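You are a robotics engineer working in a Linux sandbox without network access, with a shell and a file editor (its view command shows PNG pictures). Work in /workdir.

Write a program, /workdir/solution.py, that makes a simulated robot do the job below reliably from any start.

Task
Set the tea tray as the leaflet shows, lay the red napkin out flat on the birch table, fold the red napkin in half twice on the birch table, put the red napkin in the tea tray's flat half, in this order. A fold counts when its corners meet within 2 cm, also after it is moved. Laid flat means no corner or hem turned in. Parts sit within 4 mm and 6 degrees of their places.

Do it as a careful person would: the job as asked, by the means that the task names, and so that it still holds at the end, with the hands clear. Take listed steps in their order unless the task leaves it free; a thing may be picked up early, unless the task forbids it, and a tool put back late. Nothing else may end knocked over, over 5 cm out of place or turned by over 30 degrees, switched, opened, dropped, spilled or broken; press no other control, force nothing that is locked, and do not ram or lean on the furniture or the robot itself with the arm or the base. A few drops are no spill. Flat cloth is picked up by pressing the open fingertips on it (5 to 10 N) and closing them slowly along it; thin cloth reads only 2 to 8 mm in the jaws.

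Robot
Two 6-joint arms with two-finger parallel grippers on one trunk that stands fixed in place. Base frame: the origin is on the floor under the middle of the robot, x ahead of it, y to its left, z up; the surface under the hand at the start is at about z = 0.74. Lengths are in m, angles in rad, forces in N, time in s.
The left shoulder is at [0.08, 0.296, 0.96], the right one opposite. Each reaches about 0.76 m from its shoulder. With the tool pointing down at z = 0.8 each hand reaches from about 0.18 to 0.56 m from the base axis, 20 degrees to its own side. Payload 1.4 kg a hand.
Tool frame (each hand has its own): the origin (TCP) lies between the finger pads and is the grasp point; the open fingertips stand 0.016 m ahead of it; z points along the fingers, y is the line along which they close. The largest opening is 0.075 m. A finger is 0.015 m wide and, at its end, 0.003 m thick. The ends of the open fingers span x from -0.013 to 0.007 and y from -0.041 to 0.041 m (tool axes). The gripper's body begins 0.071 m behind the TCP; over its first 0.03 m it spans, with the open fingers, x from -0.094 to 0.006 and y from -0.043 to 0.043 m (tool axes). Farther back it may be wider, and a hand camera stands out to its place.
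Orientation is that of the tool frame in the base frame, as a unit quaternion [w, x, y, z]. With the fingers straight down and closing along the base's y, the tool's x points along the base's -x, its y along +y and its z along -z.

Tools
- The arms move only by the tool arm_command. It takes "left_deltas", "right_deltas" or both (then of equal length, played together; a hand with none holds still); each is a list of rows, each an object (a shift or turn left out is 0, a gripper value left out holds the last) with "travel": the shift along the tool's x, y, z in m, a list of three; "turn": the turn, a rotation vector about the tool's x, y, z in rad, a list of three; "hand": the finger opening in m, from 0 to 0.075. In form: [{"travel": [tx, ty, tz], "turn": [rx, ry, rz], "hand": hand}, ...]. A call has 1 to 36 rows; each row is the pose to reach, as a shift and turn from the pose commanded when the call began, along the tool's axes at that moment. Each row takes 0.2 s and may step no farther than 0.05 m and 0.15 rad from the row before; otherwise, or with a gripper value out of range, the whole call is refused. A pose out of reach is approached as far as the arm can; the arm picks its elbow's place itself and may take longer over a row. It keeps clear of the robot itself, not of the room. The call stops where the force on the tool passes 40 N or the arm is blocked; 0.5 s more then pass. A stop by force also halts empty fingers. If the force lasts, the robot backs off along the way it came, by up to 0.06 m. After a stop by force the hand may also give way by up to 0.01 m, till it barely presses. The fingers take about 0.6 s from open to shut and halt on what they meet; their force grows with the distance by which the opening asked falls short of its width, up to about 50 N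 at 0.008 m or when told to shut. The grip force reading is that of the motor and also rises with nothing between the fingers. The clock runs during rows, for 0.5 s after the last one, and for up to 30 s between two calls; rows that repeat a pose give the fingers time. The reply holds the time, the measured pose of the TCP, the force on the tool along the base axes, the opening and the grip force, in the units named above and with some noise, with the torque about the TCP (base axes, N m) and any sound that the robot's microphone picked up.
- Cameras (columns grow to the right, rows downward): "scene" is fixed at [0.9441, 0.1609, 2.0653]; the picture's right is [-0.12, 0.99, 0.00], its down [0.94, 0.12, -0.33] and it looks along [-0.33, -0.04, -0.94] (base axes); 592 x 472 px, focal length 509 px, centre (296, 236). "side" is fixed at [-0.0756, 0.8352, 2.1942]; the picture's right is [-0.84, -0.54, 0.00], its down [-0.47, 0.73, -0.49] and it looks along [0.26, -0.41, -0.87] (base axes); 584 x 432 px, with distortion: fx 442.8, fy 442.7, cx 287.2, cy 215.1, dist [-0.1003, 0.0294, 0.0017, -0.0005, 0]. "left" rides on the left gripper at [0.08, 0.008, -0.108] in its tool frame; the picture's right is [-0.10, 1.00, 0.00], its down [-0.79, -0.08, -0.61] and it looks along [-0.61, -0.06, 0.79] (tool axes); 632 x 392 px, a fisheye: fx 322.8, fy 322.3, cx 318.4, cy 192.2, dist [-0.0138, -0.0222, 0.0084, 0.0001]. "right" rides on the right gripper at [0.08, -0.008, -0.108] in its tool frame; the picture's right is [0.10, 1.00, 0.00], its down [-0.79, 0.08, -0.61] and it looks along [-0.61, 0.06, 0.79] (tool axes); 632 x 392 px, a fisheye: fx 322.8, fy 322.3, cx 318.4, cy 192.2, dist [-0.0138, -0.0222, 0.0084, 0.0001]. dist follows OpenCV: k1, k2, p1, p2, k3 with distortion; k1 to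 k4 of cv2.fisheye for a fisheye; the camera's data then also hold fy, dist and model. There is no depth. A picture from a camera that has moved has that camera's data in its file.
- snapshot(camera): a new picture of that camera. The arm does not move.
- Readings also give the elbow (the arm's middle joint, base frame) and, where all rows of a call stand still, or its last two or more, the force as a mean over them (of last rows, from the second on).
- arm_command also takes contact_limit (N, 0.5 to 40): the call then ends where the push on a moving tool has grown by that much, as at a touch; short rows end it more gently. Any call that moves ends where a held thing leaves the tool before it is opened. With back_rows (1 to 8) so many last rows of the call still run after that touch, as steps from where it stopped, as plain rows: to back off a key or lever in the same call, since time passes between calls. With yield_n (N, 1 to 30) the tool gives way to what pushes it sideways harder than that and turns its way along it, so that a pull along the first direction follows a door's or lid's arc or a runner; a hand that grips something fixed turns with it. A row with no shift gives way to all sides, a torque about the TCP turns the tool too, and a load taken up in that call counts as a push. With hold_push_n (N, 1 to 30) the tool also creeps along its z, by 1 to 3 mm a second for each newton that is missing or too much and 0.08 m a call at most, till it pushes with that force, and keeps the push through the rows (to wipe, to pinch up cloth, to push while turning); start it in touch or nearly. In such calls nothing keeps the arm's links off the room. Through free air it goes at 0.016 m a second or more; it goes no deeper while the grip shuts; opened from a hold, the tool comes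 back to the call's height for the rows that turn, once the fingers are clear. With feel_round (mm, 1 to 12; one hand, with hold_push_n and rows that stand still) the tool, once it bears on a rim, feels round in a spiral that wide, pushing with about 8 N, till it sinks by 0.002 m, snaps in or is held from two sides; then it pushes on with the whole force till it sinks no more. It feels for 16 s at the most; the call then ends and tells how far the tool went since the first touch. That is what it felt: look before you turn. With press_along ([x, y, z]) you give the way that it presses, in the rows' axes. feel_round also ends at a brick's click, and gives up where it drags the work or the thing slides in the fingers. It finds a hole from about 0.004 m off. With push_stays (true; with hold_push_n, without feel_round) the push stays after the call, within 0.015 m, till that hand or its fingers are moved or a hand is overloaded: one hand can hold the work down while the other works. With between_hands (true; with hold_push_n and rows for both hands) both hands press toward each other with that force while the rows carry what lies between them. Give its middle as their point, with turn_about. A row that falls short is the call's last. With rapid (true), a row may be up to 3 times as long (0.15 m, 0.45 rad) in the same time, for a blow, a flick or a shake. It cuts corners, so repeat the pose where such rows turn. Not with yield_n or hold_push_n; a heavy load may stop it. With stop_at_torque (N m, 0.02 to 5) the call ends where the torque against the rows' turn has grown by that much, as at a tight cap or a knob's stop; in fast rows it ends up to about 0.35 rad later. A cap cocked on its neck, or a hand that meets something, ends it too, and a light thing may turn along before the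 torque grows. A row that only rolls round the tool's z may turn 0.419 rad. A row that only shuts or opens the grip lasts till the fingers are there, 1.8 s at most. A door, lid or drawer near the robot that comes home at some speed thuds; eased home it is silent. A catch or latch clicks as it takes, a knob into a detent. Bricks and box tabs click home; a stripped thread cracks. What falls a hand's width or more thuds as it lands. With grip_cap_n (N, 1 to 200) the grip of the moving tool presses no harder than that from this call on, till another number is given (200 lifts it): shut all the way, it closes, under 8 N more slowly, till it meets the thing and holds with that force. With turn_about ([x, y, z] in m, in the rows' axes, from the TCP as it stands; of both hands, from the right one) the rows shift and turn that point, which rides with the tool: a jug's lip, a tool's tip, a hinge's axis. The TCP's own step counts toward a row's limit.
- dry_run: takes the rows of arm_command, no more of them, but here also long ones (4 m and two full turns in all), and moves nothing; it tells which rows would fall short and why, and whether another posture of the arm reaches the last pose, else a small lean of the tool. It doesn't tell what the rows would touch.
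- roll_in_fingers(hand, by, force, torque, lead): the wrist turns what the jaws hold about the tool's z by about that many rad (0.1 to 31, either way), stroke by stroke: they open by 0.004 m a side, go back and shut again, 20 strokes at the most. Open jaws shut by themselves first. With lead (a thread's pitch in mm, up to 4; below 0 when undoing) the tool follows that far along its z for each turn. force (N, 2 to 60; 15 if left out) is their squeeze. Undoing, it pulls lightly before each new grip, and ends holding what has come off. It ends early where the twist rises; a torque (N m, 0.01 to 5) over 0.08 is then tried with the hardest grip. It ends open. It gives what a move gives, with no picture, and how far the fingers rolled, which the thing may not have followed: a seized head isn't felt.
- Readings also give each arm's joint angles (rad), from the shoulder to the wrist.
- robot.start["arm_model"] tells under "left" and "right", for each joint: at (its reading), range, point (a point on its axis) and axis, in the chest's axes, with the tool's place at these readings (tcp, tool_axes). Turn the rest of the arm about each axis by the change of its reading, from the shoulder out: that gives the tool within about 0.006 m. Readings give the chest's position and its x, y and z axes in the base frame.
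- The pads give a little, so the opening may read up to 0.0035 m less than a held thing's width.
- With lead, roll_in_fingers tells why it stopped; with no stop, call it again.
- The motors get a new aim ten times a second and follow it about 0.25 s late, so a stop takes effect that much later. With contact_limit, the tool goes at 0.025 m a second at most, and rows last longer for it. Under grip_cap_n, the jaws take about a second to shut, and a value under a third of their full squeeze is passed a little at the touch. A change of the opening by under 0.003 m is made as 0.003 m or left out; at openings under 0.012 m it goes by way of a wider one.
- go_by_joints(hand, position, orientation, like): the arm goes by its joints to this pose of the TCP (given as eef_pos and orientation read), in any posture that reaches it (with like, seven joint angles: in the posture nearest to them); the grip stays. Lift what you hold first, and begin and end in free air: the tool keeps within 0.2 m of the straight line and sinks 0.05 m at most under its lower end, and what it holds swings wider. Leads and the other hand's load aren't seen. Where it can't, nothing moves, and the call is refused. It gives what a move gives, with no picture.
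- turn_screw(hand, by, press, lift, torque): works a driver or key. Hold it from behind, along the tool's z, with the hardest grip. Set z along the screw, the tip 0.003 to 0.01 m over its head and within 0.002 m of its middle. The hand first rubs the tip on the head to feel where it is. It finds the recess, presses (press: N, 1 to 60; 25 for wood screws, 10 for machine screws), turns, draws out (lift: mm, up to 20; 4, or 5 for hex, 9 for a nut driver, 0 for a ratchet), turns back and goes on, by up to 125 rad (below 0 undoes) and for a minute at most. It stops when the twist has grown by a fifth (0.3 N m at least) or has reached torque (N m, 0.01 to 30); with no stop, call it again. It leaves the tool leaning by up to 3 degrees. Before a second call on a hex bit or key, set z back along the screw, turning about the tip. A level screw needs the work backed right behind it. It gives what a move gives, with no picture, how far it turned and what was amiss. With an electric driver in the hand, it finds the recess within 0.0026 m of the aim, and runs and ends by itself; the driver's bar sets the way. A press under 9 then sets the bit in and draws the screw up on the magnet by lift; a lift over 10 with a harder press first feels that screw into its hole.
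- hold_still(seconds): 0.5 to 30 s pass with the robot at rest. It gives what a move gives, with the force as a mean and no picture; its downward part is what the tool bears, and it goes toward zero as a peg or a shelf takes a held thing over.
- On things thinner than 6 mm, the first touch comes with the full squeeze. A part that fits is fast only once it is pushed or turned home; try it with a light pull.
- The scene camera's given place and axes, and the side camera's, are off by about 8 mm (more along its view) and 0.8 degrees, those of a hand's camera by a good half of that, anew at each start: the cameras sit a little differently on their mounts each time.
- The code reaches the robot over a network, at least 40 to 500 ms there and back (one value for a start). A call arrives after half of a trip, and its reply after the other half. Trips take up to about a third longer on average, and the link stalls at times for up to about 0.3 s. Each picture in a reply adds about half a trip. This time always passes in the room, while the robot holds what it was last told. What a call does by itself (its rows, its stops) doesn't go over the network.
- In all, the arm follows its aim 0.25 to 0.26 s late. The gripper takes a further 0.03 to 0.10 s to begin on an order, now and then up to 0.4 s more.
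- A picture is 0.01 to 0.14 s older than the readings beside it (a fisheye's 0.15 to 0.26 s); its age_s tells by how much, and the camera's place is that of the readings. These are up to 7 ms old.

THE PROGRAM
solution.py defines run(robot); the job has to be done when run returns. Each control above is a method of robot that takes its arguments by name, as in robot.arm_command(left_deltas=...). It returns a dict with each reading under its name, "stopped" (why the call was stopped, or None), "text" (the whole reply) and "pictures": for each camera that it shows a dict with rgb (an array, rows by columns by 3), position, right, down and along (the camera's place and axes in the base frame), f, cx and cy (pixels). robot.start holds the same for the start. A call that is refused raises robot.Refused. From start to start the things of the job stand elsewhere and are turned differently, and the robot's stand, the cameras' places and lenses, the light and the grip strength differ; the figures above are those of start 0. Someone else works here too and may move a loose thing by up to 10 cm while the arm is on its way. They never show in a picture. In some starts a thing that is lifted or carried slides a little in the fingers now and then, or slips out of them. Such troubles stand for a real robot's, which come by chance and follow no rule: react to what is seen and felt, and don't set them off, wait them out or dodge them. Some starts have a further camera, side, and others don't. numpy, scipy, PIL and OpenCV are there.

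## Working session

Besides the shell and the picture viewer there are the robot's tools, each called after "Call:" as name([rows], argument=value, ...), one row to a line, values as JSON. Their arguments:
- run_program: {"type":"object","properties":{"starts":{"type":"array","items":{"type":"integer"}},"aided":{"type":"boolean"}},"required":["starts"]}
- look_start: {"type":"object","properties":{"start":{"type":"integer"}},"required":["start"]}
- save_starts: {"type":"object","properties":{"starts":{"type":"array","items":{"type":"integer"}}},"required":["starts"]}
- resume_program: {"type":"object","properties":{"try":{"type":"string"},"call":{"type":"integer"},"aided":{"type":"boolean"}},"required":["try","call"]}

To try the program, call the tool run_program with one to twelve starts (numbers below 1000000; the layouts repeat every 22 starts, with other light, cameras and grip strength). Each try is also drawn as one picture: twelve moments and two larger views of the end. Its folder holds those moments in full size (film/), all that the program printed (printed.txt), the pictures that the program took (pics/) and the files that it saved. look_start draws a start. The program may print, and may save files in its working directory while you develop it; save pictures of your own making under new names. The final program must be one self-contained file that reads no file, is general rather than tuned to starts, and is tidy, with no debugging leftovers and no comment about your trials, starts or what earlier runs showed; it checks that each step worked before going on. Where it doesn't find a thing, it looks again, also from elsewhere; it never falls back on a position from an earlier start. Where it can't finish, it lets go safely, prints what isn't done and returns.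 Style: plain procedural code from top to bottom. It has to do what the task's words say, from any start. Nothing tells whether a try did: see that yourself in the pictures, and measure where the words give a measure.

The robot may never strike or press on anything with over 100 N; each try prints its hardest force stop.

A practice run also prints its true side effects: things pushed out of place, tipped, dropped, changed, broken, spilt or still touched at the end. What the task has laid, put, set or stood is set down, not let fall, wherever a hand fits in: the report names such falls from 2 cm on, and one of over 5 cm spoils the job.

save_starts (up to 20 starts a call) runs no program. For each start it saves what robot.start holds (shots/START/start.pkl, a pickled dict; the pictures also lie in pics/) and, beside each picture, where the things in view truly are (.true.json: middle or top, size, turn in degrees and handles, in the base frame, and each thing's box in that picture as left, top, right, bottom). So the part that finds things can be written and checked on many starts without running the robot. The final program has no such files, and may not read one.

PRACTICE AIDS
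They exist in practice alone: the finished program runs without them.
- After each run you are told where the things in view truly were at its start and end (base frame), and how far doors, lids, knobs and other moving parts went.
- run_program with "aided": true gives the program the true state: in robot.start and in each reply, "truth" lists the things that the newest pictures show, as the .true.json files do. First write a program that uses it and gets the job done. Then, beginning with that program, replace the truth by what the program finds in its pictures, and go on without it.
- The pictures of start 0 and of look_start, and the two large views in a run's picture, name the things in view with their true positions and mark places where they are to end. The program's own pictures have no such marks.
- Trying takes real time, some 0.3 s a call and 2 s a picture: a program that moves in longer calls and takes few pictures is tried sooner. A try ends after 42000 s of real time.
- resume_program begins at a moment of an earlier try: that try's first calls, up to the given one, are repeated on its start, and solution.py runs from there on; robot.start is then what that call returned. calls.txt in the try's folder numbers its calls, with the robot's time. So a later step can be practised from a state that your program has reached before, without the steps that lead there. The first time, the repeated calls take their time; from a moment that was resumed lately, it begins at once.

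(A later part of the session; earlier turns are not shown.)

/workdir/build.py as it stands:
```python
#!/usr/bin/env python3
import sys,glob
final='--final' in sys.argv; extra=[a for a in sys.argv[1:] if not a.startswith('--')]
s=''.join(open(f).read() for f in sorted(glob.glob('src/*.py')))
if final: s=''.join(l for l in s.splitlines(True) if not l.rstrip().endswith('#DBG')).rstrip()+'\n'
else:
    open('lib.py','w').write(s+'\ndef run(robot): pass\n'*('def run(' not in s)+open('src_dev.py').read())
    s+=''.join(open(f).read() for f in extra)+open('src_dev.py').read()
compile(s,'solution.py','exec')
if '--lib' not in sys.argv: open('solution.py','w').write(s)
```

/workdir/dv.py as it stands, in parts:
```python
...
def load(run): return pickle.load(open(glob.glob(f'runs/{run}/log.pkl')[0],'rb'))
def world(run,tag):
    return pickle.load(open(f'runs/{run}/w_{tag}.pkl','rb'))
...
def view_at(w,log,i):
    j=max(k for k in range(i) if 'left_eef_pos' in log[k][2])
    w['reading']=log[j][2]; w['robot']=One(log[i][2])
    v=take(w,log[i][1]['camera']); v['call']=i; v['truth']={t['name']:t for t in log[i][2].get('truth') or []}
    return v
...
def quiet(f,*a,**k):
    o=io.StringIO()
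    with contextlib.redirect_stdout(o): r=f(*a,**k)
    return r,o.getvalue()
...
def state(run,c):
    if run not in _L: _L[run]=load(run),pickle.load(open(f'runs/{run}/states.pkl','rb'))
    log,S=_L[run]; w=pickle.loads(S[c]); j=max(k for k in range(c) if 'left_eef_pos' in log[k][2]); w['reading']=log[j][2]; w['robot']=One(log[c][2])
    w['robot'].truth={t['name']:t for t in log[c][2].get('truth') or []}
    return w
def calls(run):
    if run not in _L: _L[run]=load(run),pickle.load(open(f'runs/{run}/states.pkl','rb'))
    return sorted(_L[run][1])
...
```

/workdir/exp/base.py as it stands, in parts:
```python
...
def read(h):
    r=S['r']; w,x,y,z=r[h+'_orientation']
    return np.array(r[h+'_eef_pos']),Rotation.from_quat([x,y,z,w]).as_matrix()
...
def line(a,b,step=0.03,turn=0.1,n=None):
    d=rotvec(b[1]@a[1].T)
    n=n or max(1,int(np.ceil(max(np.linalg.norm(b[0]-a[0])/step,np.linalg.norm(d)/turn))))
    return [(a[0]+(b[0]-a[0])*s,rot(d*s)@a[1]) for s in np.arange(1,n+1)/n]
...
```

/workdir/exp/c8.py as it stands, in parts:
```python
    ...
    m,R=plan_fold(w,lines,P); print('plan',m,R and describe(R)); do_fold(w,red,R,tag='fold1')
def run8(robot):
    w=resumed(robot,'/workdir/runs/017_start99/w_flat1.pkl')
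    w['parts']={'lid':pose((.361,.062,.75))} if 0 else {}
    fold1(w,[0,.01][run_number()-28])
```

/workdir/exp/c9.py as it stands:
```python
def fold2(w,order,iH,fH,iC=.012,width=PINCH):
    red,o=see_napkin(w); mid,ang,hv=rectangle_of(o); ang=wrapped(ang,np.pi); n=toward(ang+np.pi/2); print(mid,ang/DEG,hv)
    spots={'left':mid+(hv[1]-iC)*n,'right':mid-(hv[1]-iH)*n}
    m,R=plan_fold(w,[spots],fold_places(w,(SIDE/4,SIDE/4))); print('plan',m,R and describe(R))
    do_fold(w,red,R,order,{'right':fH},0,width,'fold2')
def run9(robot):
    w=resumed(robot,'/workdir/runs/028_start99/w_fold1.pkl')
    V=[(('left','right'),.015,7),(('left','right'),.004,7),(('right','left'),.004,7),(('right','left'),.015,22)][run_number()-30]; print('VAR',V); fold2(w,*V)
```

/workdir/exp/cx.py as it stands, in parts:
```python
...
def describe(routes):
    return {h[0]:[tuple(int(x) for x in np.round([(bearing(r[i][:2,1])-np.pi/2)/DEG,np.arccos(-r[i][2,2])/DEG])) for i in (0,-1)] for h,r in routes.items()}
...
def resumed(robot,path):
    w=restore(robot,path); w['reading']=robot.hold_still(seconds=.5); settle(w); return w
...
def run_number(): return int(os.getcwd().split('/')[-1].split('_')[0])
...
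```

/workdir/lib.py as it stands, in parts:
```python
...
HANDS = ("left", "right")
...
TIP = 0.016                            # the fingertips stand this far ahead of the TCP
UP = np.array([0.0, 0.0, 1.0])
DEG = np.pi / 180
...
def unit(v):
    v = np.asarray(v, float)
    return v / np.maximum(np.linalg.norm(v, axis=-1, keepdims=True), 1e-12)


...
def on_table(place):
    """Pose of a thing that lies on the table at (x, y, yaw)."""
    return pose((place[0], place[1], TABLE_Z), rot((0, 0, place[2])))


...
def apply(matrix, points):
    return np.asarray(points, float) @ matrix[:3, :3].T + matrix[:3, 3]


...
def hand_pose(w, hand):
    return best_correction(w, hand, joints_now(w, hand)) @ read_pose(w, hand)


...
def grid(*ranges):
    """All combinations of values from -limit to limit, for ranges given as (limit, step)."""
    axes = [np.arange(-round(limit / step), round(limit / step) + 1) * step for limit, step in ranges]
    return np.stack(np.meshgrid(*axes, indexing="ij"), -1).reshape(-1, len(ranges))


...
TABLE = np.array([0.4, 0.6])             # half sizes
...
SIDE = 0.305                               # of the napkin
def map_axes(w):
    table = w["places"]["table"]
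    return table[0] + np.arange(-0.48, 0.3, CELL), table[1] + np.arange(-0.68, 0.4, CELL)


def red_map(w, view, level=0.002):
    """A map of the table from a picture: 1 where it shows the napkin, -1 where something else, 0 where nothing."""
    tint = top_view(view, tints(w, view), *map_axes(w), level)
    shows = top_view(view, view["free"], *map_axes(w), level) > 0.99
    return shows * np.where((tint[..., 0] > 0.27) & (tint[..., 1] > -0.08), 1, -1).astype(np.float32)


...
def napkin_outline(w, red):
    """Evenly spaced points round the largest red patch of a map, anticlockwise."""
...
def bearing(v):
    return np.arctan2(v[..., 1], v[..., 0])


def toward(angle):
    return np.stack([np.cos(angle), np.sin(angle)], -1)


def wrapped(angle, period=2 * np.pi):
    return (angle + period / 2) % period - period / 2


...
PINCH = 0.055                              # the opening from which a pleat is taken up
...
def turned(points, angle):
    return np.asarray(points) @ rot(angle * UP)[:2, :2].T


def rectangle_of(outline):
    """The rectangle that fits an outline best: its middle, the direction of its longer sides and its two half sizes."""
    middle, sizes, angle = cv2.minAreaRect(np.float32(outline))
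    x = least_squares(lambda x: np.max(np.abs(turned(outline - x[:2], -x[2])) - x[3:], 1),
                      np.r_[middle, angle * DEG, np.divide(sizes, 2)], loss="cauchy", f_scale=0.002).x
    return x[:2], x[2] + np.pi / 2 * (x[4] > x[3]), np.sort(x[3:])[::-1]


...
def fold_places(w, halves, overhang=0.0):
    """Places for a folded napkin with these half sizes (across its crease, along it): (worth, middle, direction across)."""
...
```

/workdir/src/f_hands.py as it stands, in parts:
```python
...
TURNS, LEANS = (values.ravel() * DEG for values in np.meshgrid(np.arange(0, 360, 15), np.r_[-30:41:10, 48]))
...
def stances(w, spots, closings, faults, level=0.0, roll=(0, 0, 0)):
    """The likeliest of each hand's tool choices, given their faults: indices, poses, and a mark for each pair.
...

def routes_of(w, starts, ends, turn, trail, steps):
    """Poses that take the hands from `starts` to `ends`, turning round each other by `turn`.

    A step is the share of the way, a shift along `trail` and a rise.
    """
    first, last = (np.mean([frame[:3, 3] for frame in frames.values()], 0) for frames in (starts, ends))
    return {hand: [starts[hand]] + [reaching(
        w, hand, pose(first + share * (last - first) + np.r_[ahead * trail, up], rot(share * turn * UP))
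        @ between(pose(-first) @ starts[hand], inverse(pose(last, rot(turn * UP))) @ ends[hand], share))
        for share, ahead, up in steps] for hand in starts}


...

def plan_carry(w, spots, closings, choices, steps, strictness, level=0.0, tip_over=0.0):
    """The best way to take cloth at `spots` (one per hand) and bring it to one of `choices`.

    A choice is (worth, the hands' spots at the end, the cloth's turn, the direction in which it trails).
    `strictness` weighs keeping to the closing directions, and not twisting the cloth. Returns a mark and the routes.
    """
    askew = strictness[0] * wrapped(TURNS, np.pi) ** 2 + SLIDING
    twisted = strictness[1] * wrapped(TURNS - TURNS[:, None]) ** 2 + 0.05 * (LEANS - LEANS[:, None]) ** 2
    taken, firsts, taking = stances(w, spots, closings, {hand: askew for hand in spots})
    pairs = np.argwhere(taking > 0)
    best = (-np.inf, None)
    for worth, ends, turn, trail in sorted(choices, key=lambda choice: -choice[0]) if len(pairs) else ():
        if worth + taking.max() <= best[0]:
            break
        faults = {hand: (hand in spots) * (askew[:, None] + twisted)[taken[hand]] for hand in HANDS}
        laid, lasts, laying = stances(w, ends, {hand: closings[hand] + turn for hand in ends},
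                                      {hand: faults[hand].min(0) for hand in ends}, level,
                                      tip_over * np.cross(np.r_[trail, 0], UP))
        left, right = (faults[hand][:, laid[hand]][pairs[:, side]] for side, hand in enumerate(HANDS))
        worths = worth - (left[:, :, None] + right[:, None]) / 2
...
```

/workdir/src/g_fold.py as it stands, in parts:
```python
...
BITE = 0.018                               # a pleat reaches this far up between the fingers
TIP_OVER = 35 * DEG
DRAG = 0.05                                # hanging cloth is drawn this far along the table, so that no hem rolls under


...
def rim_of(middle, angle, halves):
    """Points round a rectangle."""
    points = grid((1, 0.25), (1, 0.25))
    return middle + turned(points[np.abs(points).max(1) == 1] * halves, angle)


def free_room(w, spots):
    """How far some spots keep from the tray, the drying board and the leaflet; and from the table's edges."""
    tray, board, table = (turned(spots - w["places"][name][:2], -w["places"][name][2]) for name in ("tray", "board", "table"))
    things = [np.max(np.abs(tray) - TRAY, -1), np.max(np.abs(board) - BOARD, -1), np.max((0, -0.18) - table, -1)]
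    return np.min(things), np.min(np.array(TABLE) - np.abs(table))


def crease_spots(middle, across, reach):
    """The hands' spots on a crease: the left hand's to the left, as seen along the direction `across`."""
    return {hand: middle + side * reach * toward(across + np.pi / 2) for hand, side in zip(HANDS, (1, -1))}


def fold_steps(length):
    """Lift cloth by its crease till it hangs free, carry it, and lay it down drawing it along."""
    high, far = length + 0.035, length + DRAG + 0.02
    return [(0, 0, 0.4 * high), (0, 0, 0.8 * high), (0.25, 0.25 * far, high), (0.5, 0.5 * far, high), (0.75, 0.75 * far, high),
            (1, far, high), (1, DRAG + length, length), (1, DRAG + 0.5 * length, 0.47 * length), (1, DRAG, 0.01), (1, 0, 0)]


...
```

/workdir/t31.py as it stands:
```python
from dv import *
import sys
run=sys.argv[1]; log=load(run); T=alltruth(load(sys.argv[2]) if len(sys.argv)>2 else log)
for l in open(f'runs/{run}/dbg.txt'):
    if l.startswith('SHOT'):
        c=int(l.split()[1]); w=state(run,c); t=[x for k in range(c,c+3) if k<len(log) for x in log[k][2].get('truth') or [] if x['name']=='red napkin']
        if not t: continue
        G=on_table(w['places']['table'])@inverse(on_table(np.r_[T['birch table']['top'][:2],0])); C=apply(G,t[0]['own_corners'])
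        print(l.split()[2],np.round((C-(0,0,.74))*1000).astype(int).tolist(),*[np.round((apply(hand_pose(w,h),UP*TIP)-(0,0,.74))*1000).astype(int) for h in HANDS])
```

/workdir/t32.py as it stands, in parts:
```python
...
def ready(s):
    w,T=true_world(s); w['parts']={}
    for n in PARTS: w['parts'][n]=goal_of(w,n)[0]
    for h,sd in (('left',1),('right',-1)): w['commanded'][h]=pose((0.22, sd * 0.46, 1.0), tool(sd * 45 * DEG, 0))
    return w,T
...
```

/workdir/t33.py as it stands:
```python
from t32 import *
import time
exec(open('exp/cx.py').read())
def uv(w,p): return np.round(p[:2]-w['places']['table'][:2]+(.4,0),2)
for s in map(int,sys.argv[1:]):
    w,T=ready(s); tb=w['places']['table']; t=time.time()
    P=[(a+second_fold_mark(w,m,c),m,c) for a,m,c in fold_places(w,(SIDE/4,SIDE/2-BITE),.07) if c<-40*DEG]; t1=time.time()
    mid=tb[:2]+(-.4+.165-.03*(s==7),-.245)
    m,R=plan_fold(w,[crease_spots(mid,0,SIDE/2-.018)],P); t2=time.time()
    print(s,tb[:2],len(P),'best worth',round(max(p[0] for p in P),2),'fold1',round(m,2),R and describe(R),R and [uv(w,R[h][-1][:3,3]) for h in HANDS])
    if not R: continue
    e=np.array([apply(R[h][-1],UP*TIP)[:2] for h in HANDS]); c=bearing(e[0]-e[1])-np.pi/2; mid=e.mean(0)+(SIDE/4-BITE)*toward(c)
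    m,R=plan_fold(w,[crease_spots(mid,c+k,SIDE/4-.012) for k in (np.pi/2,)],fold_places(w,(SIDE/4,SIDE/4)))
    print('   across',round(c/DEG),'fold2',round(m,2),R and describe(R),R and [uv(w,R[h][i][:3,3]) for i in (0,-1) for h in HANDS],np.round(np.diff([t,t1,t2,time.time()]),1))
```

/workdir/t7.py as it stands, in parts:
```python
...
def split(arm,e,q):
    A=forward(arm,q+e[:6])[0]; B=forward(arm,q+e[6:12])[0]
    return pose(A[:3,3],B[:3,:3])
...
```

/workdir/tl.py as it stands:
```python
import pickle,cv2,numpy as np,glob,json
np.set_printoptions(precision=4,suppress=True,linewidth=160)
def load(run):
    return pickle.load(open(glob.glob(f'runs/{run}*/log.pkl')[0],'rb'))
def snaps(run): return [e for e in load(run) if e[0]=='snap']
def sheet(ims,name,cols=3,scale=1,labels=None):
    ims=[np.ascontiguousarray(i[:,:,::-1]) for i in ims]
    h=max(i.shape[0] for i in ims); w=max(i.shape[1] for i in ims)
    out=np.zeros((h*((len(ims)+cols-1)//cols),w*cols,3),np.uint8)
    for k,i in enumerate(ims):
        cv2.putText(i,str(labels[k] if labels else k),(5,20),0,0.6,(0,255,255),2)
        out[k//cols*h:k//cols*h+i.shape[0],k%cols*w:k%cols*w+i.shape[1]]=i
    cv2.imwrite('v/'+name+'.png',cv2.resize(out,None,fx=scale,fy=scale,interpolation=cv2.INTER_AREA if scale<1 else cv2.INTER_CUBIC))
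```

View /workdir/v/a.png

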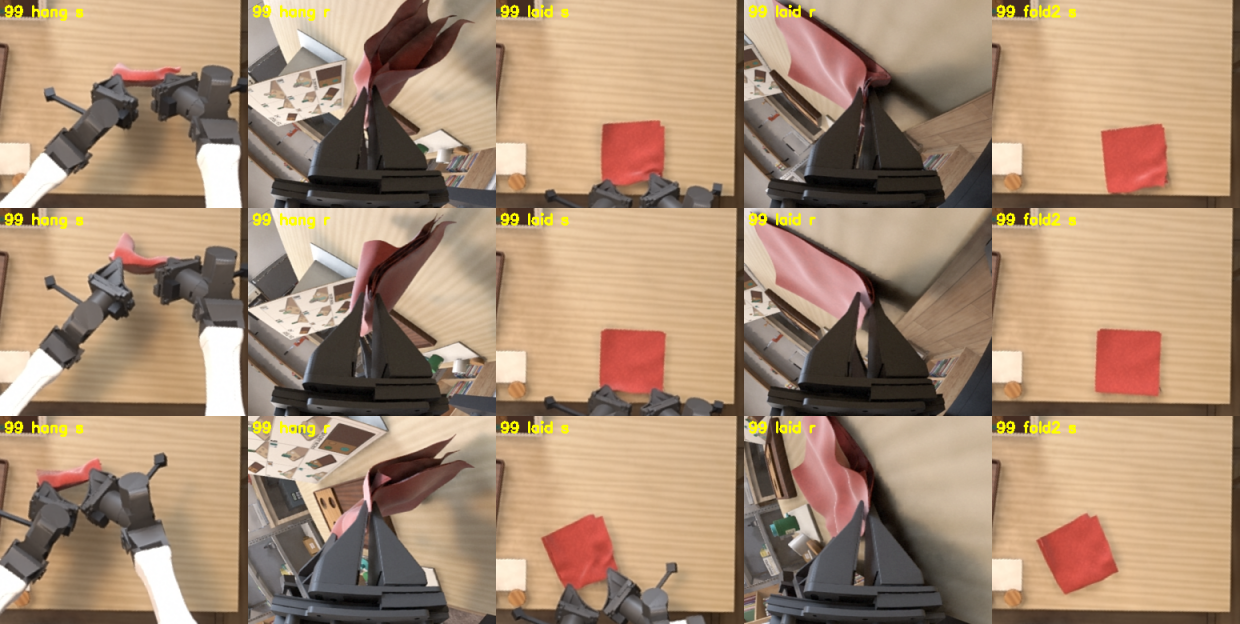

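```bash
cd /workdir
for r in 031 032 033; do python3 t31.py ${r}_start99 017_start99 | grep hang; done; python3 - <<'E'
from dv import *
ims=[];L=[]
for run in ('031_start99','034_start99','035_start99'):
    log=load(run)
    for l in open(f'runs/{run}/dbg.txt'):
        if l.startswith('SHOT') and l.split()[2]=='hang':
            c=int(l.split()[1])
            for k in (1,2):
                im=list(log[c+k][2]['pictures'].values())[0]['rgb']; ims.append(np.uint8(255*(im[:300,130:530]/255)**.7)); L.append(run[:3]+' '+log[c+k][1]['camera'])
o=[0,2,4,1,3,5]; sheet([ims[i] for i in o],'a',3,1,[L[i] for i in o])
E
```

```text
hang [[605, -310, 43], [552, -292, 39], [565, -293, 35], [599, -303, 35]] [ 569 -159  162] [ 571 -280  172]
hang [[611, -288, 39], [551, -286, 44], [579, -285, 34], [605, -292, 38]] [ 568 -158  164] [ 573 -280  173]
hang [[599, -293, 35], [564, -286, 30], [578, -289, 30], [595, -290, 28]] [ 568 -164  161] [ 572 -272  166]
```

View /workdir/v/a.png

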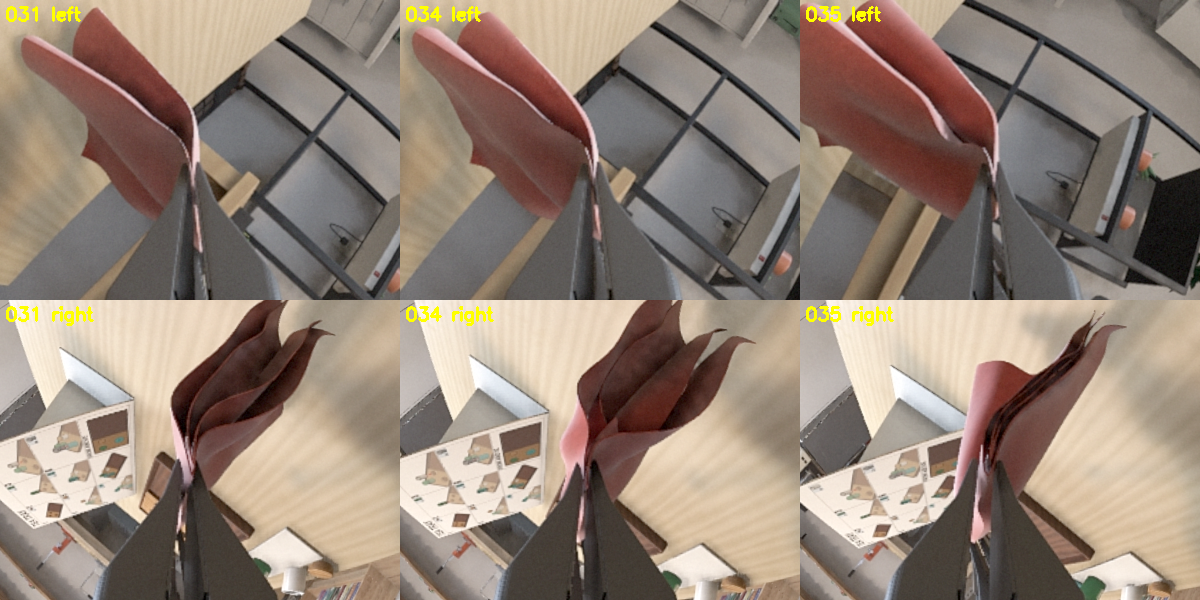

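```bash
cd /workdir
python3 - <<'E'
s=open('src/f_hands.py').read()
s=s.replace('''def routes_of(w, starts, ends, turn, trail, steps):
    """Poses that take the hands from `starts` to `ends`, turning round each other by `turn`.

    A step is the share of the way, a shift along `trail` and a rise.
    """''','''def routes_of(w, starts, ends, turn, trail, steps):
    """Poses that take the hands from `starts` to `ends`, turning round each other by `turn`.

    A step is the share of the way, a shift along `trail` and a rise.
    """''')
s=s.replace("def plan_carry(w, spots, closings, choices, steps, strictness, level=0.0, tip_over=0.0):","def plan_carry(w, spots, closings, choices, strictness, level=0.008):")
s=s.replace("    A choice is (worth, the hands' spots at the end, the cloth's turn, the direction in which it trails).\n","    A choice is its worth, the hands' spots at the end, the cloth's turn, the direction in which it trails,\n    the angle by which the fingers then point that way, and the steps of the route.\n")
s=s.replace("for worth, ends, turn, trail in sorted","for worth, ends, turn, trail, tip_over, steps in sorted")
open('src/f_hands.py','w').write(s)
s=open('src/g_fold.py').read()
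a=s.index('def fold_steps')
s=s[:a].replace("TIP_OVER = 35 * DEG\n","").replace("DRAG = 0.05                                # hanging cloth is drawn this far along the table, so that no hem rolls under\n","HANG = SIDE / 2 - BITE                     # how far the hems hang below the fingertips\n")+'''def lifted_to(far):
    """Steps that lift cloth by its crease till it hangs free, and carry it to `far` from where it is to end."""
    high = HANG + 0.035
    return [(0, 0, 0.4 * high), (0, 0, 0.8 * high)] + [(share, share * far, high) for share in (0.25, 0.5, 0.75, 1)]


def second_fold_mark(w, middle, across):
    """How well the hands can take the middle line of a once folded napkin."""
    askew = {hand: 30 * wrapped(TURNS, np.pi) ** 2 for hand in HANDS}
    closing = wrapped(across + np.pi / 2, np.pi)
    return stances(w, crease_spots(middle, closing, SIDE / 4 - 0.012), {hand: closing for hand in HANDS}, askew)[2].max()


def table_spot(w, ahead, aside):
    """A spot given by its distance from the table's near edge and from its middle line."""
    return apply(on_table(w["places"]["table"]), (ahead - TABLE[0], aside, 0))[:2]


def first_fold_places(w):
    """Ways to lay the first fold: the crease's middle is drawn toward the robot's left, at a flat angle at first, so that
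    no hem rolls under. Each is (worth, the crease's middle, the direction across it, trailing sign, tip-over, steps)."""
    steps = lifted_to(0.28) + [(1, 0.27, HANG + 0.008), (1, HANG - 0.025, HANG - 0.025), (1, 0.01, 0.01), (1, 0, 0)]
    places = []
    for ahead, aside, across in grid((0.08, 0.02), (0.09, 0.03), (15 * DEG, 15 * DEG)) + (0.16, -0.25, -60 * DEG):
        middle = table_spot(w, ahead, aside)
        things, edges = free_room(w, rim_of(middle + 0.04 * toward(across), across, (SIDE / 4 + 0.04, SIDE / 2)))
        if things > 0.005 and edges > -0.07:
            worth = second_fold_mark(w, middle, across) - 5 * max(0, 0.025 - things) - 3 * max(0, 0.01 - edges)
            places.append((worth, middle - (SIDE / 4 - BITE) * toward(across), across, 1, 35 * DEG, steps))
    return places


def second_fold_places(w):
    """Ways to lay the second fold: it is drawn up over the table's near edge, which sweeps all four layers back."""
    places = []
    for ahead, aside, across, tip_over in grid((0.03, 0.015), (0.06, 0.03), (15 * DEG, 15 * DEG), (20 * DEG, 20 * DEG)):
        ahead, across, tip_over = ahead + 0.15, across + 15 * DEG, tip_over + 10 * DEG
        crease = table_spot(w, ahead, aside - 0.24)
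        things, edges = free_room(w, rim_of(crease - (SIDE / 4 - BITE) * toward(across), across, (SIDE / 4, SIDE / 4)))
        far = (ahead + 0.045 + SIDE / 4 * abs(np.sin(across))) / np.cos(across)
        if things > 0.01:
            worth = 0.4 * tip_over - 0.5 * abs(across) - 10 * max(0, 0.005 - edges) - 5 * max(0, 0.04 - things)
            steps = lifted_to(far) + [(1, far, HANG - 0.04), (1, 0.02, 0.02), (1, 0, 0)]
            places.append((worth, crease, across, -1, tip_over, steps))
    return places


def plan_fold(w, lines, places):
    """The best way to fold along one of `lines` (the hands' spots on it) onto one of `places`: a mark and the routes."""
    plans = []
    for spots in lines:
        along = spots["left"] - spots["right"]
        closing, reach = bearing(along) - np.pi / 2, np.linalg.norm(along) / 2
        choices = [(worth, crease_spots(middle, across, reach), wrapped(across - closing), sign * toward(across), *way)
                   for worth, middle, across, sign, *way in places]
        plans.append(plan_carry(w, spots, {hand: closing for hand in HANDS}, choices, (30, 3)))
    return max(plans, key=lambda plan: plan[0])
'''
open('src/g_fold.py','w').write(s)
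open('t33.py','w').write('''from t32 import *
import time
exec(open('exp/cx.py').read())
def uv(w,p): return tuple(int(x) for x in np.round((p[:2]-w['places']['table'][:2]+(.4,0))*100))
def tilt(R): return {h[0]:tuple(int(x) for x in np.round(np.arcsin(r[-1][:2,2])/DEG)) for h,r in R.items()}
for s in map(int,sys.argv[1:]):
    w,T=ready(s); tb=w['places']['table']; t=time.time()
    mid=tb[:2]+(-.4+.165-.03*(s==7),-.245)
    m,R=plan_fold(w,[crease_spots(mid,0,SIDE/2-.018)],first_fold_places(w)); t2=time.time()
    print(s,tb[:2],'fold1',round(m,2),R and describe(R),R and [uv(w,R[h][-1][:3,3]) for h in HANDS])
    if not R: continue
    e=np.array([apply(R[h][-1],UP*TIP)[:2] for h in HANDS]); c=bearing(e[0]-e[1])-np.pi/2; mid=e.mean(0)+(SIDE/4-BITE)*toward(c)
    m,R=plan_fold(w,[crease_spots(mid,c+np.pi/2,SIDE/4-.012)],second_fold_places(w))
    print('   across',round(c/DEG),'fold2',round(m,2),R and describe(R),R and tilt(R),R and [uv(w,R[h][i][:3,3]) for i in (0,-1) for h in HANDS],np.round(np.diff([t,t2,time.time()]),1))
''')
E
./build.py --lib; python3 t33.py 0 7 8 10 11 14 6 3 | sed 's/array//g'
```

```text
0 [0.63 0.17] fold1 0.89 {'l': [(-90, 10), (-132, 44)], 'r': [(90, 10), (12, 38)]} [(28, -12), (5, -26)]
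   across -61 fold2 -inf None None None [3.5 9.6]
7 [0.78 0.07] fold1 -inf None None
8 [0.68 0.07] fold1 0.28 {'l': [(-90, 10), (-130, 48)], 'r': [(90, 10), (-3, 38)]} [(23, -6), (-2, -13)]
   across -76 fold2 0.79 {'l': [(-76, 30), (-90, 31)], 'r': [(-256, 30), (90, 31)]} {'l': (-9, -30), 'r': (-9, 30)} [(10, -10), (13, -23), (15, -14), (15, -28)] [4.5 0.7]
10 [0.63 0.22] fold1 1.32 {'l': [(-90, 10), (-135, 40)], 'r': [(90, 10), (10, 31)]} [(25, -17), (6, -36)]
   across -46 fold2 -inf None None None [2.6 9.9]
11 [0.73 0.12] fold1 1.03 {'l': [(-90, 20), (-135, 40)], 'r': [(90, 10), (10, 31)]} [(15, -8), (-4, -27)]
   across -46 fold2 0.67 {'l': [(-46, 40), (-90, 41)], 'r': [(-46, 20), (-90, 22)]} {'l': (-8, -40), 'r': (-9, 20)} [(5, -17), (14, -27), (15, -17), (15, -30)] [5.4 0.8]
14 [0.68 0.22] fold1 1.71 {'l': [(90, 0), (15, 45)], 'r': [(90, 10), (33, 38)]} [(33, -9), (7, -16)]
   across -75 fold2 0.88 {'l': [(-75, 30), (-90, 41)], 'r': [(-255, 30), (90, 41)]} {'l': (-26, -30), 'r': (-26, 30)} [(21, -12), (24, -25), (14, -17), (14, -31)] [2.4 0.4]
6 [0.73 0.17] fold1 1.48 {'l': [(-90, 10), (-135, 36)], 'r': [(90, 10), (45, 36)]} [(18, -8), (-1, -27)]
   across -45 fold2 0.38 {'l': [(-45, 40), (-90, 41)], 'r': [(-225, 20), (90, 22)]} {'l': (-8, -40), 'r': (-9, 20)} [(9, -18), (18, -27), (15, -23), (15, -36)] [4.1 0.7]
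3 [0.63 0.12] fold1 0.18 {'l': [(-90, 10), (-130, 41)], 'r': [(90, 10), (-20, 31)]} [(29, -9), (4, -16)]
   across -76 fold2 -inf None None None [2.  9.5]
```

```bash
cd /workdir && python3 - <<'E'
s=open('exp/c8.py').read()
s=s.replace("def run8","def run8_")
open('exp/c8.py','w').write(s)
s=open('exp/c9.py').read().replace("def fold2(w,order,iH,fH,iC=.012,width=PINCH):","def fold2(w,order,iH,fH,iC=.012,width=PINCH,places=None):").replace("fold_places(w,(SIDE/4,SIDE/4))","places or second_fold_places(w)")
open('exp/c9.py','w').write(s)
E
cat > exp/c10.py <<'E'
def run(robot):
    w=resumed(robot,'/workdir/runs/028_start99/w_fold1.pkl')
    kind,force,inset=V=[('sweep',11,.006),('touch',11,.006),('sweep0',11,.006)][run_number()-37]; print('VAR',V); P=second_fold_places(w)
    if kind=='sweep0': P=[p for p in P if p[4]<0]
    if kind=='touch': P=[(0,table_spot(w,.21,v),a*DEG,-1,t*DEG,lifted_to(.21)+[(1,.2,HANG),(1,.11,.11),(1,.01,.01),(1,0,0)]) for v in (-.2,-.23,-.26) for a in (0,15) for t in (10,-10)]
    fold2(w,('left','right'),inset,force,places=P)
E
./build.py exp/cx.py exp/c8.py exp/c9.py exp/c10.py
```

```text
(no output)
```

Call:
resume_program(try="runs/028_start99", call=153, aided=true)

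```text
start 99: the program ran to its end; ended at 377 s after 42 calls; force stops 0; side effects: none; picture: runs/037_start99/film.png
truly, at the start (base frame, m): wooden tea tray middle [0.612, 0.294, 0.751], turned -97.0 degrees; tea cup middle [0.397, 0.529, 0.784], turned -122.0 degrees; mint tea tin middle [0.415, 0.234, 0.778], turned -90.0 degrees; sugar pot middle [0.365, 0.141, 0.768], turned -120.0 degrees; tea infuser middle [0.385, 0.414, 0.775], turned -2.0 degrees; cup lid middle [0.425, 0.322, 0.763], turned 83.0 degrees; sugar pot lid middle [0.361, 0.062, 0.753], turned 37.0 degrees; red napkin middle [0.515, -0.267, 0.757], its own corners [[0.525, -0.186, 0.763], [0.566, -0.271, 0.741], [0.558, -0.402, 0.741], [0.401, -0.204, 0.741]], 37% lying open; birch table top [0.73, 0.12, 0.74], turned -90.0 degrees; tea tray's flat half top [0.603, 0.218, 0.745], turned -97.0 degrees; drying board middle [0.415, 0.29, 0.744], turned -90.0 degrees
truly, at the end (base frame, m): wooden tea tray middle [0.612, 0.294, 0.751], turned -97.0 degrees; tea cup middle [0.397, 0.529, 0.784], turned -122.0 degrees; mint tea tin middle [0.415, 0.234, 0.778], turned -90.0 degrees; sugar pot middle [0.365, 0.141, 0.768], turned -120.0 degrees; tea infuser middle [0.385, 0.414, 0.775], turned -2.0 degrees; cup lid middle [0.425, 0.322, 0.763], turned 83.0 degrees; sugar pot lid middle [0.361, 0.062, 0.753], turned 37.0 degrees; red napkin middle [0.411, -0.073, 0.749], its own corners [[0.344, -0.072, 0.741], [0.318, -0.104, 0.751], [0.319, -0.102, 0.742], [0.314, -0.113, 0.741]], 25% lying open; birch table top [0.73, 0.12, 0.74], turned -90.0 degrees; tea tray's flat half top [0.603, 0.218, 0.745], turned -97.0 degrees; moisture meter middle [0.35, -0.667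, 0.91], turned 90.0 degrees; copper watering jug middle [0.138, -0.731, 0.962], turned -70.0 degrees; drying board middle [0.415, 0.29, 0.744], turned -90.0 degrees; soaking bowl middle [-0.07, -0.68, 0.928], turned 90.0 degrees
```

Call:
resume_program(try="runs/028_start99", call=153, aided=true)

```text
start 99: the program ran to its end; ended at 378 s after 42 calls; force stops 0; side effects: none; picture: runs/038_start99/film.png
truly, at the start (base frame, m): wooden tea tray middle [0.612, 0.294, 0.751], turned -97.0 degrees; tea cup middle [0.397, 0.529, 0.784], turned -122.0 degrees; mint tea tin middle [0.415, 0.234, 0.778], turned -90.0 degrees; sugar pot middle [0.365, 0.141, 0.768], turned -120.0 degrees; tea infuser middle [0.385, 0.414, 0.775], turned -2.0 degrees; cup lid middle [0.425, 0.322, 0.763], turned 83.0 degrees; sugar pot lid middle [0.361, 0.062, 0.753], turned 37.0 degrees; red napkin middle [0.515, -0.267, 0.757], its own corners [[0.525, -0.186, 0.763], [0.566, -0.271, 0.741], [0.558, -0.402, 0.741], [0.401, -0.204, 0.741]], 37% lying open; birch table top [0.73, 0.12, 0.74], turned -90.0 degrees; tea tray's flat half top [0.603, 0.218, 0.745], turned -97.0 degrees; drying board middle [0.415, 0.29, 0.744], turned -90.0 degrees
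truly, at the end (base frame, m): wooden tea tray middle [0.612, 0.294, 0.751], turned -97.0 degrees; tea cup middle [0.397, 0.529, 0.784], turned -122.0 degrees; mint tea tin middle [0.415, 0.234, 0.778], turned -90.0 degrees; sugar pot middle [0.365, 0.141, 0.768], turned -120.0 degrees; tea infuser middle [0.385, 0.414, 0.775], turned -2.0 degrees; cup lid middle [0.425, 0.322, 0.763], turned 83.0 degrees; sugar pot lid middle [0.361, 0.062, 0.753], turned 37.0 degrees; red napkin middle [0.481, -0.095, 0.745], its own corners [[0.436, -0.175, 0.741], [0.412, -0.166, 0.752], [0.412, -0.165, 0.743], [0.408, -0.166, 0.741]], 25% lying open; birch table top [0.73, 0.12, 0.74], turned -90.0 degrees; tea tray's flat half top [0.603, 0.218, 0.745], turned -97.0 degrees; moisture meter middle [0.35, -0.667, 0.91], turned 90.0 degrees; copper watering jug middle [0.138, -0.731, 0.962], turned -70.0 degrees; drying board middle [0.415, 0.29, 0.744], turned -90.0 degrees; soaking bowl middle [-0.07, -0.68, 0.928], turned 90.0 degrees
```

Call:
resume_program(try="runs/028_start99", call=153, aided=true)

```text
start 99: the program ran to its end; ended at 381 s after 42 calls; force stops 0; side effects: none; picture: runs/039_start99/film.png
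truly, at the start (base frame, m): wooden tea tray middle [0.612, 0.294, 0.751], turned -97.0 degrees; tea cup middle [0.397, 0.529, 0.784], turned -122.0 degrees; mint tea tin middle [0.415, 0.234, 0.778], turned -90.0 degrees; sugar pot middle [0.365, 0.141, 0.768], turned -120.0 degrees; tea infuser middle [0.385, 0.414, 0.775], turned -2.0 degrees; cup lid middle [0.425, 0.322, 0.763], turned 83.0 degrees; sugar pot lid middle [0.361, 0.062, 0.753], turned 37.0 degrees; red napkin middle [0.515, -0.267, 0.757], its own corners [[0.525, -0.186, 0.763], [0.566, -0.271, 0.741], [0.558, -0.402, 0.741], [0.401, -0.204, 0.741]], 37% lying open; birch table top [0.73, 0.12, 0.74], turned -90.0 degrees; tea tray's flat half top [0.603, 0.218, 0.745], turned -97.0 degrees; drying board middle [0.415, 0.29, 0.744], turned -90.0 degrees
truly, at the end (base frame, m): wooden tea tray middle [0.612, 0.294, 0.751], turned -97.0 degrees; tea cup middle [0.397, 0.529, 0.784], turned -122.0 degrees; mint tea tin middle [0.415, 0.234, 0.778], turned -90.0 degrees; sugar pot middle [0.365, 0.141, 0.768], turned -120.0 degrees; tea infuser middle [0.385, 0.414, 0.775], turned -2.0 degrees; cup lid middle [0.425, 0.322, 0.763], turned 83.0 degrees; sugar pot lid middle [0.361, 0.062, 0.753], turned 37.0 degrees; red napkin middle [0.416, -0.157, 0.743], its own corners [[0.353, -0.241, 0.741], [0.347, -0.224, 0.752], [0.349, -0.223, 0.743], [0.347, -0.235, 0.742]], 27% lying open; birch table top [0.73, 0.12, 0.74], turned -90.0 degrees; tea tray's flat half top [0.603, 0.218, 0.745], turned -97.0 degrees; moisture meter middle [0.35, -0.667, 0.91], turned 90.0 degrees; copper watering jug middle [0.138, -0.731, 0.962], turned -70.0 degrees; drying board middle [0.415, 0.29, 0.744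], turned -90.0 degrees; soaking bowl middle [-0.07, -0.68, 0.928], turned 90.0 degrees
```

```bash
cd /workdir && for r in 037 038 039; do grep "VAR\|plan\|pinch \|!!\|^{\|Error" runs/${r}_start99/dbg.txt | cut -c1-200; python3 t31.py ${r}_start99 017_start99 | tail -3; done; python3 cs.py 037,038,039 hang,laid,fold2 scene,right 5 0.7
```

```text
VAR ('sweep', 11, 0.006)
plan 0.7254431770108992 {'l': [(-60, 30), (-90, 41)], 'r': [(-240, 30), (90, 31)]}
  pinch left 0.003 [ 8.  -8.2 -1.9]
  !! 19 344.4 ['stopped in row 13 (right hand): the held thing left the tool; the commanded pose is now the measured one']
  pinch right 0.0092 [-1.5  4.7  0.2]
{'10': 42, '20': 39, '21': 9, '30': 50, '31': 14, '32': 12}
hang [[323, -93, 7], [306, -81, 16], [310, -84, 13], [323, -88, 4]] [288 -29 178] [ 289 -155  178]
laid [[348, -72, 1], [321, -104, 11], [322, -102, 2], [317, -113, 0]] [484 -34  15] [ 485 -154   11]
fold2 [[347, -73, 1], [320, -105, 11], [321, -103, 2], [316, -114, 1]] [223 464 241] [ 221 -461  246]
VAR ('touch', 11, 0.006)
plan 0.7137788984520262 {'l': [(-60, 30), (-90, 31)], 'r': [(-240, 30), (90, 31)]}
  pinch left 0.003 [ 7.  -8.3 -2.3]
  pinch right 0.0024 [-3.   6.1 -3.5]
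{'10': 27, '20': 26, '21': 9, '30': 29, '31': 11, '32': 4}
hang [[348, -153, 25], [307, -148, 35], [317, -139, 24], [338, -140, 14]] [329 -24 174] [ 330 -140  166]
laid [[446, -174, 1], [427, -168, 13], [425, -167, 3], [419, -167, 1]] [537 -23   7] [ 548 -143    5]
fold2 [[437, -177, 1], [414, -168, 12], [414, -167, 3], [410, -168, 1]] [225 464 246] [ 224 -463  248]
VAR ('sweep0', 11, 0.006)
plan 0.6439657283722531 {'l': [(-60, 30), (-90, 31)], 'r': [(-240, 30), (90, 31)]}
  pinch left 0.003 [ 5.6 -7.7 -2.2]
  pinch right 0.0032 [-1.9  4.7 -2.9]
{'10': 21, '20': 18, '21': 9, '30': 8, '31': 14, '32': 12}
hang [[302, -230, 25], [270, -218, 28], [281, -215, 27], [292, -224, 20]] [282 -91 171] [ 285 -214  167]
laid [[355, -241, 1], [349, -225, 12], [350, -223, 3], [349, -236, 2]] [476 -90   6] [ 484 -212    8]
fold2 [[354, -242, 1], [348, -225, 12], [350, -224, 3], [348, -236, 2]] [225 464 246] [ 221 -462  247]
```

View /workdir/v/a.png

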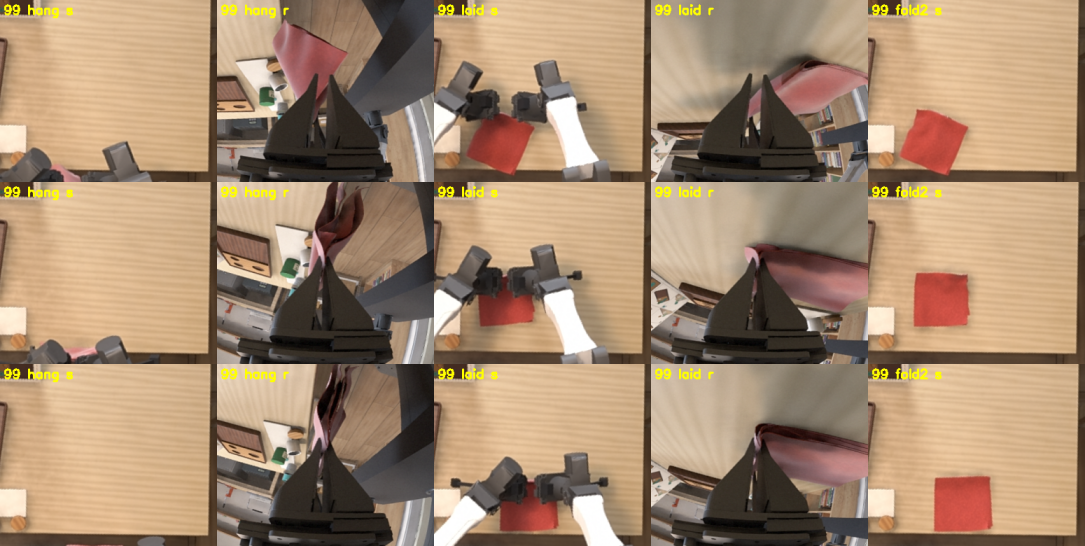

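```bash
cd /workdir
cat > t34.py <<'E'
from dv import *
import sys
for run in sys.argv[1:]:
    run+='_start99'; log=load(run); C=[c for c in calls(run) if log[c][1].get('camera') in HANDS][:2]; out=[]
    w=state(run,C[0]); sc=[i for i,e in enumerate(log) if e[1].get('camera')=='scene'][0]
    mid,ang,hv=rectangle_of(napkin_outline(w,red_map(w,view_at(w,log,sc)))); ang=wrapped(ang,np.pi)
    for c in C:
        w=state(run,c); h=log[c][1]['camera']; v,_=quiet(look,w,h); red=red_map(w,v); xs,ys=map_axes(w)
        e=(red>0)&(cv2.erode(red,np.ones((3,3)))<0); i,j=np.nonzero(e); p=turned(np.c_[xs[i],ys[j]]-mid,-ang)
        ends=[p[(abs(p[:,0]-s*hv[0])<.015)&(abs(p[:,1])<.06)] for s in(1,-1)]; sides=[p[(abs(p[:,1]-s*hv[1])<.015)&(abs(p[:,0])<.13)] for s in(1,-1)]
        y=.064 if h=='left' else -.07
        fit_=[np.polyval(np.polyfit(q[:,1],q[:,0],1),y) if len(q)>10 else np.nan for q in ends]
        pos=[]
        for k,e in enumerate(log):
            if e[0]=='arm_command' and h+'_deltas' in e[1] and 'hold_push_n' in e[1]:
                for kk in (k-1,k):
                    w['reading']=log[kk][2]; pos.append(turned(apply(hand_pose(w,h),UP*TIP)[:2]-mid,-ang)); 
                roll=np.arcsin(hand_pose(w,h)[2,1])/DEG; break
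        out.append(f"{h[0]} ends {np.round(np.array(fit_)*1000,1)} n{[len(q) for q in ends]} mid {np.mean(fit_)*1000:.1f} tips {pos[0][0]*1000:.1f}->{pos[1][0]*1000:.1f} roll {roll:.1f}")
    T=[t for e in log for t in e[2].get('truth') or [] if t['name']=='red napkin'][-1]; c=np.array(T['own_corners'])[:,:2]
    w=world(run,'fold2'); k=[i for i,e in enumerate(log) if e[0]=='arm_command' and e[1].get('left_deltas') and abs(e[1]['left_deltas'][0].get('hand',0)-.02)<1e-6][0]; w['reading']=log[k][2]
    d=unit(hand_pose(w,'right')[:2,3]-hand_pose(w,'left')[:2,3])
    print(run[:3],' | '.join(out),'| lateral',np.round((c-c[2])@d*1000))
E
./build.py --lib; python3 t34.py 031 032 033 034 035 036 038 039
```

```text
031 l ends [ 157.9 -159.3] n[84, 83] mid -0.7 tips 1.0->2.1 roll 0.1 | r ends [ 156.4 -156.8] n[82, 89] mid -0.2 tips 2.2->2.2 roll 0.1 | lateral [ 12. -15.   0.   8.]
032 l ends [ 157.2 -159.6] n[85, 83] mid -1.2 tips 2.0->3.2 roll -0.0 | r ends [ 156.5 -156.8] n[82, 87] mid -0.1 tips 1.8->1.8 roll -0.2 | lateral [ 11. -18.   0.  10.]
033 l ends [ 157.9 -159.5] n[88, 83] mid -0.8 tips 1.8->3.8 roll 0.2 | r ends [ 156.7 -157.7] n[82, 90] mid -0.5 tips -1.7->-0.1 roll -0.2 | lateral [ 10. -19.   0.   3.]
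034 l ends [ 157.4 -159.7] n[84, 83] mid -1.1 tips -2.6->-0.8 roll 0.3 | r ends [ 156.7 -156.9] n[82, 88] mid -0.1 tips 2.0->3.2 roll -0.0 | lateral [  5. -15.   0.   2.]
035 l ends [ 157.8 -159.5] n[84, 83] mid -0.9 tips 1.2->2.2 roll -0.1 | r ends [ 156.5 -157. ] n[82, 90] mid -0.2 tips 1.2->3.9 roll -0.3 | lateral [16. 12.  0. 12.]
036 l ends [ 157.3 -159.5] n[85, 83] mid -1.1 tips 1.4->1.8 roll 0.1 | r ends [ 156.3 -157.3] n[82, 90] mid -0.5 tips 1.6->2.1 roll 0.4 | lateral [ 18. -13.   0.  -1.]
038 l ends [ 157.6 -159.6] n[83, 83] mid -1.0 tips 1.2->3.0 roll 0.4 | r ends [ 156.4 -157.4] n[82, 87] mid -0.5 tips -0.9->0.3 roll -0.2 | lateral [12.  1.  0.  1.]
039 l ends [ 157.2 -159.5] n[85, 83] mid -1.1 tips 0.2->2.0 roll -0.0 | r ends [ 156.6 -157.2] n[82, 87] mid -0.3 tips 2.6->3.3 roll -0.0 | lateral [18.  1.  0. 12.]
```

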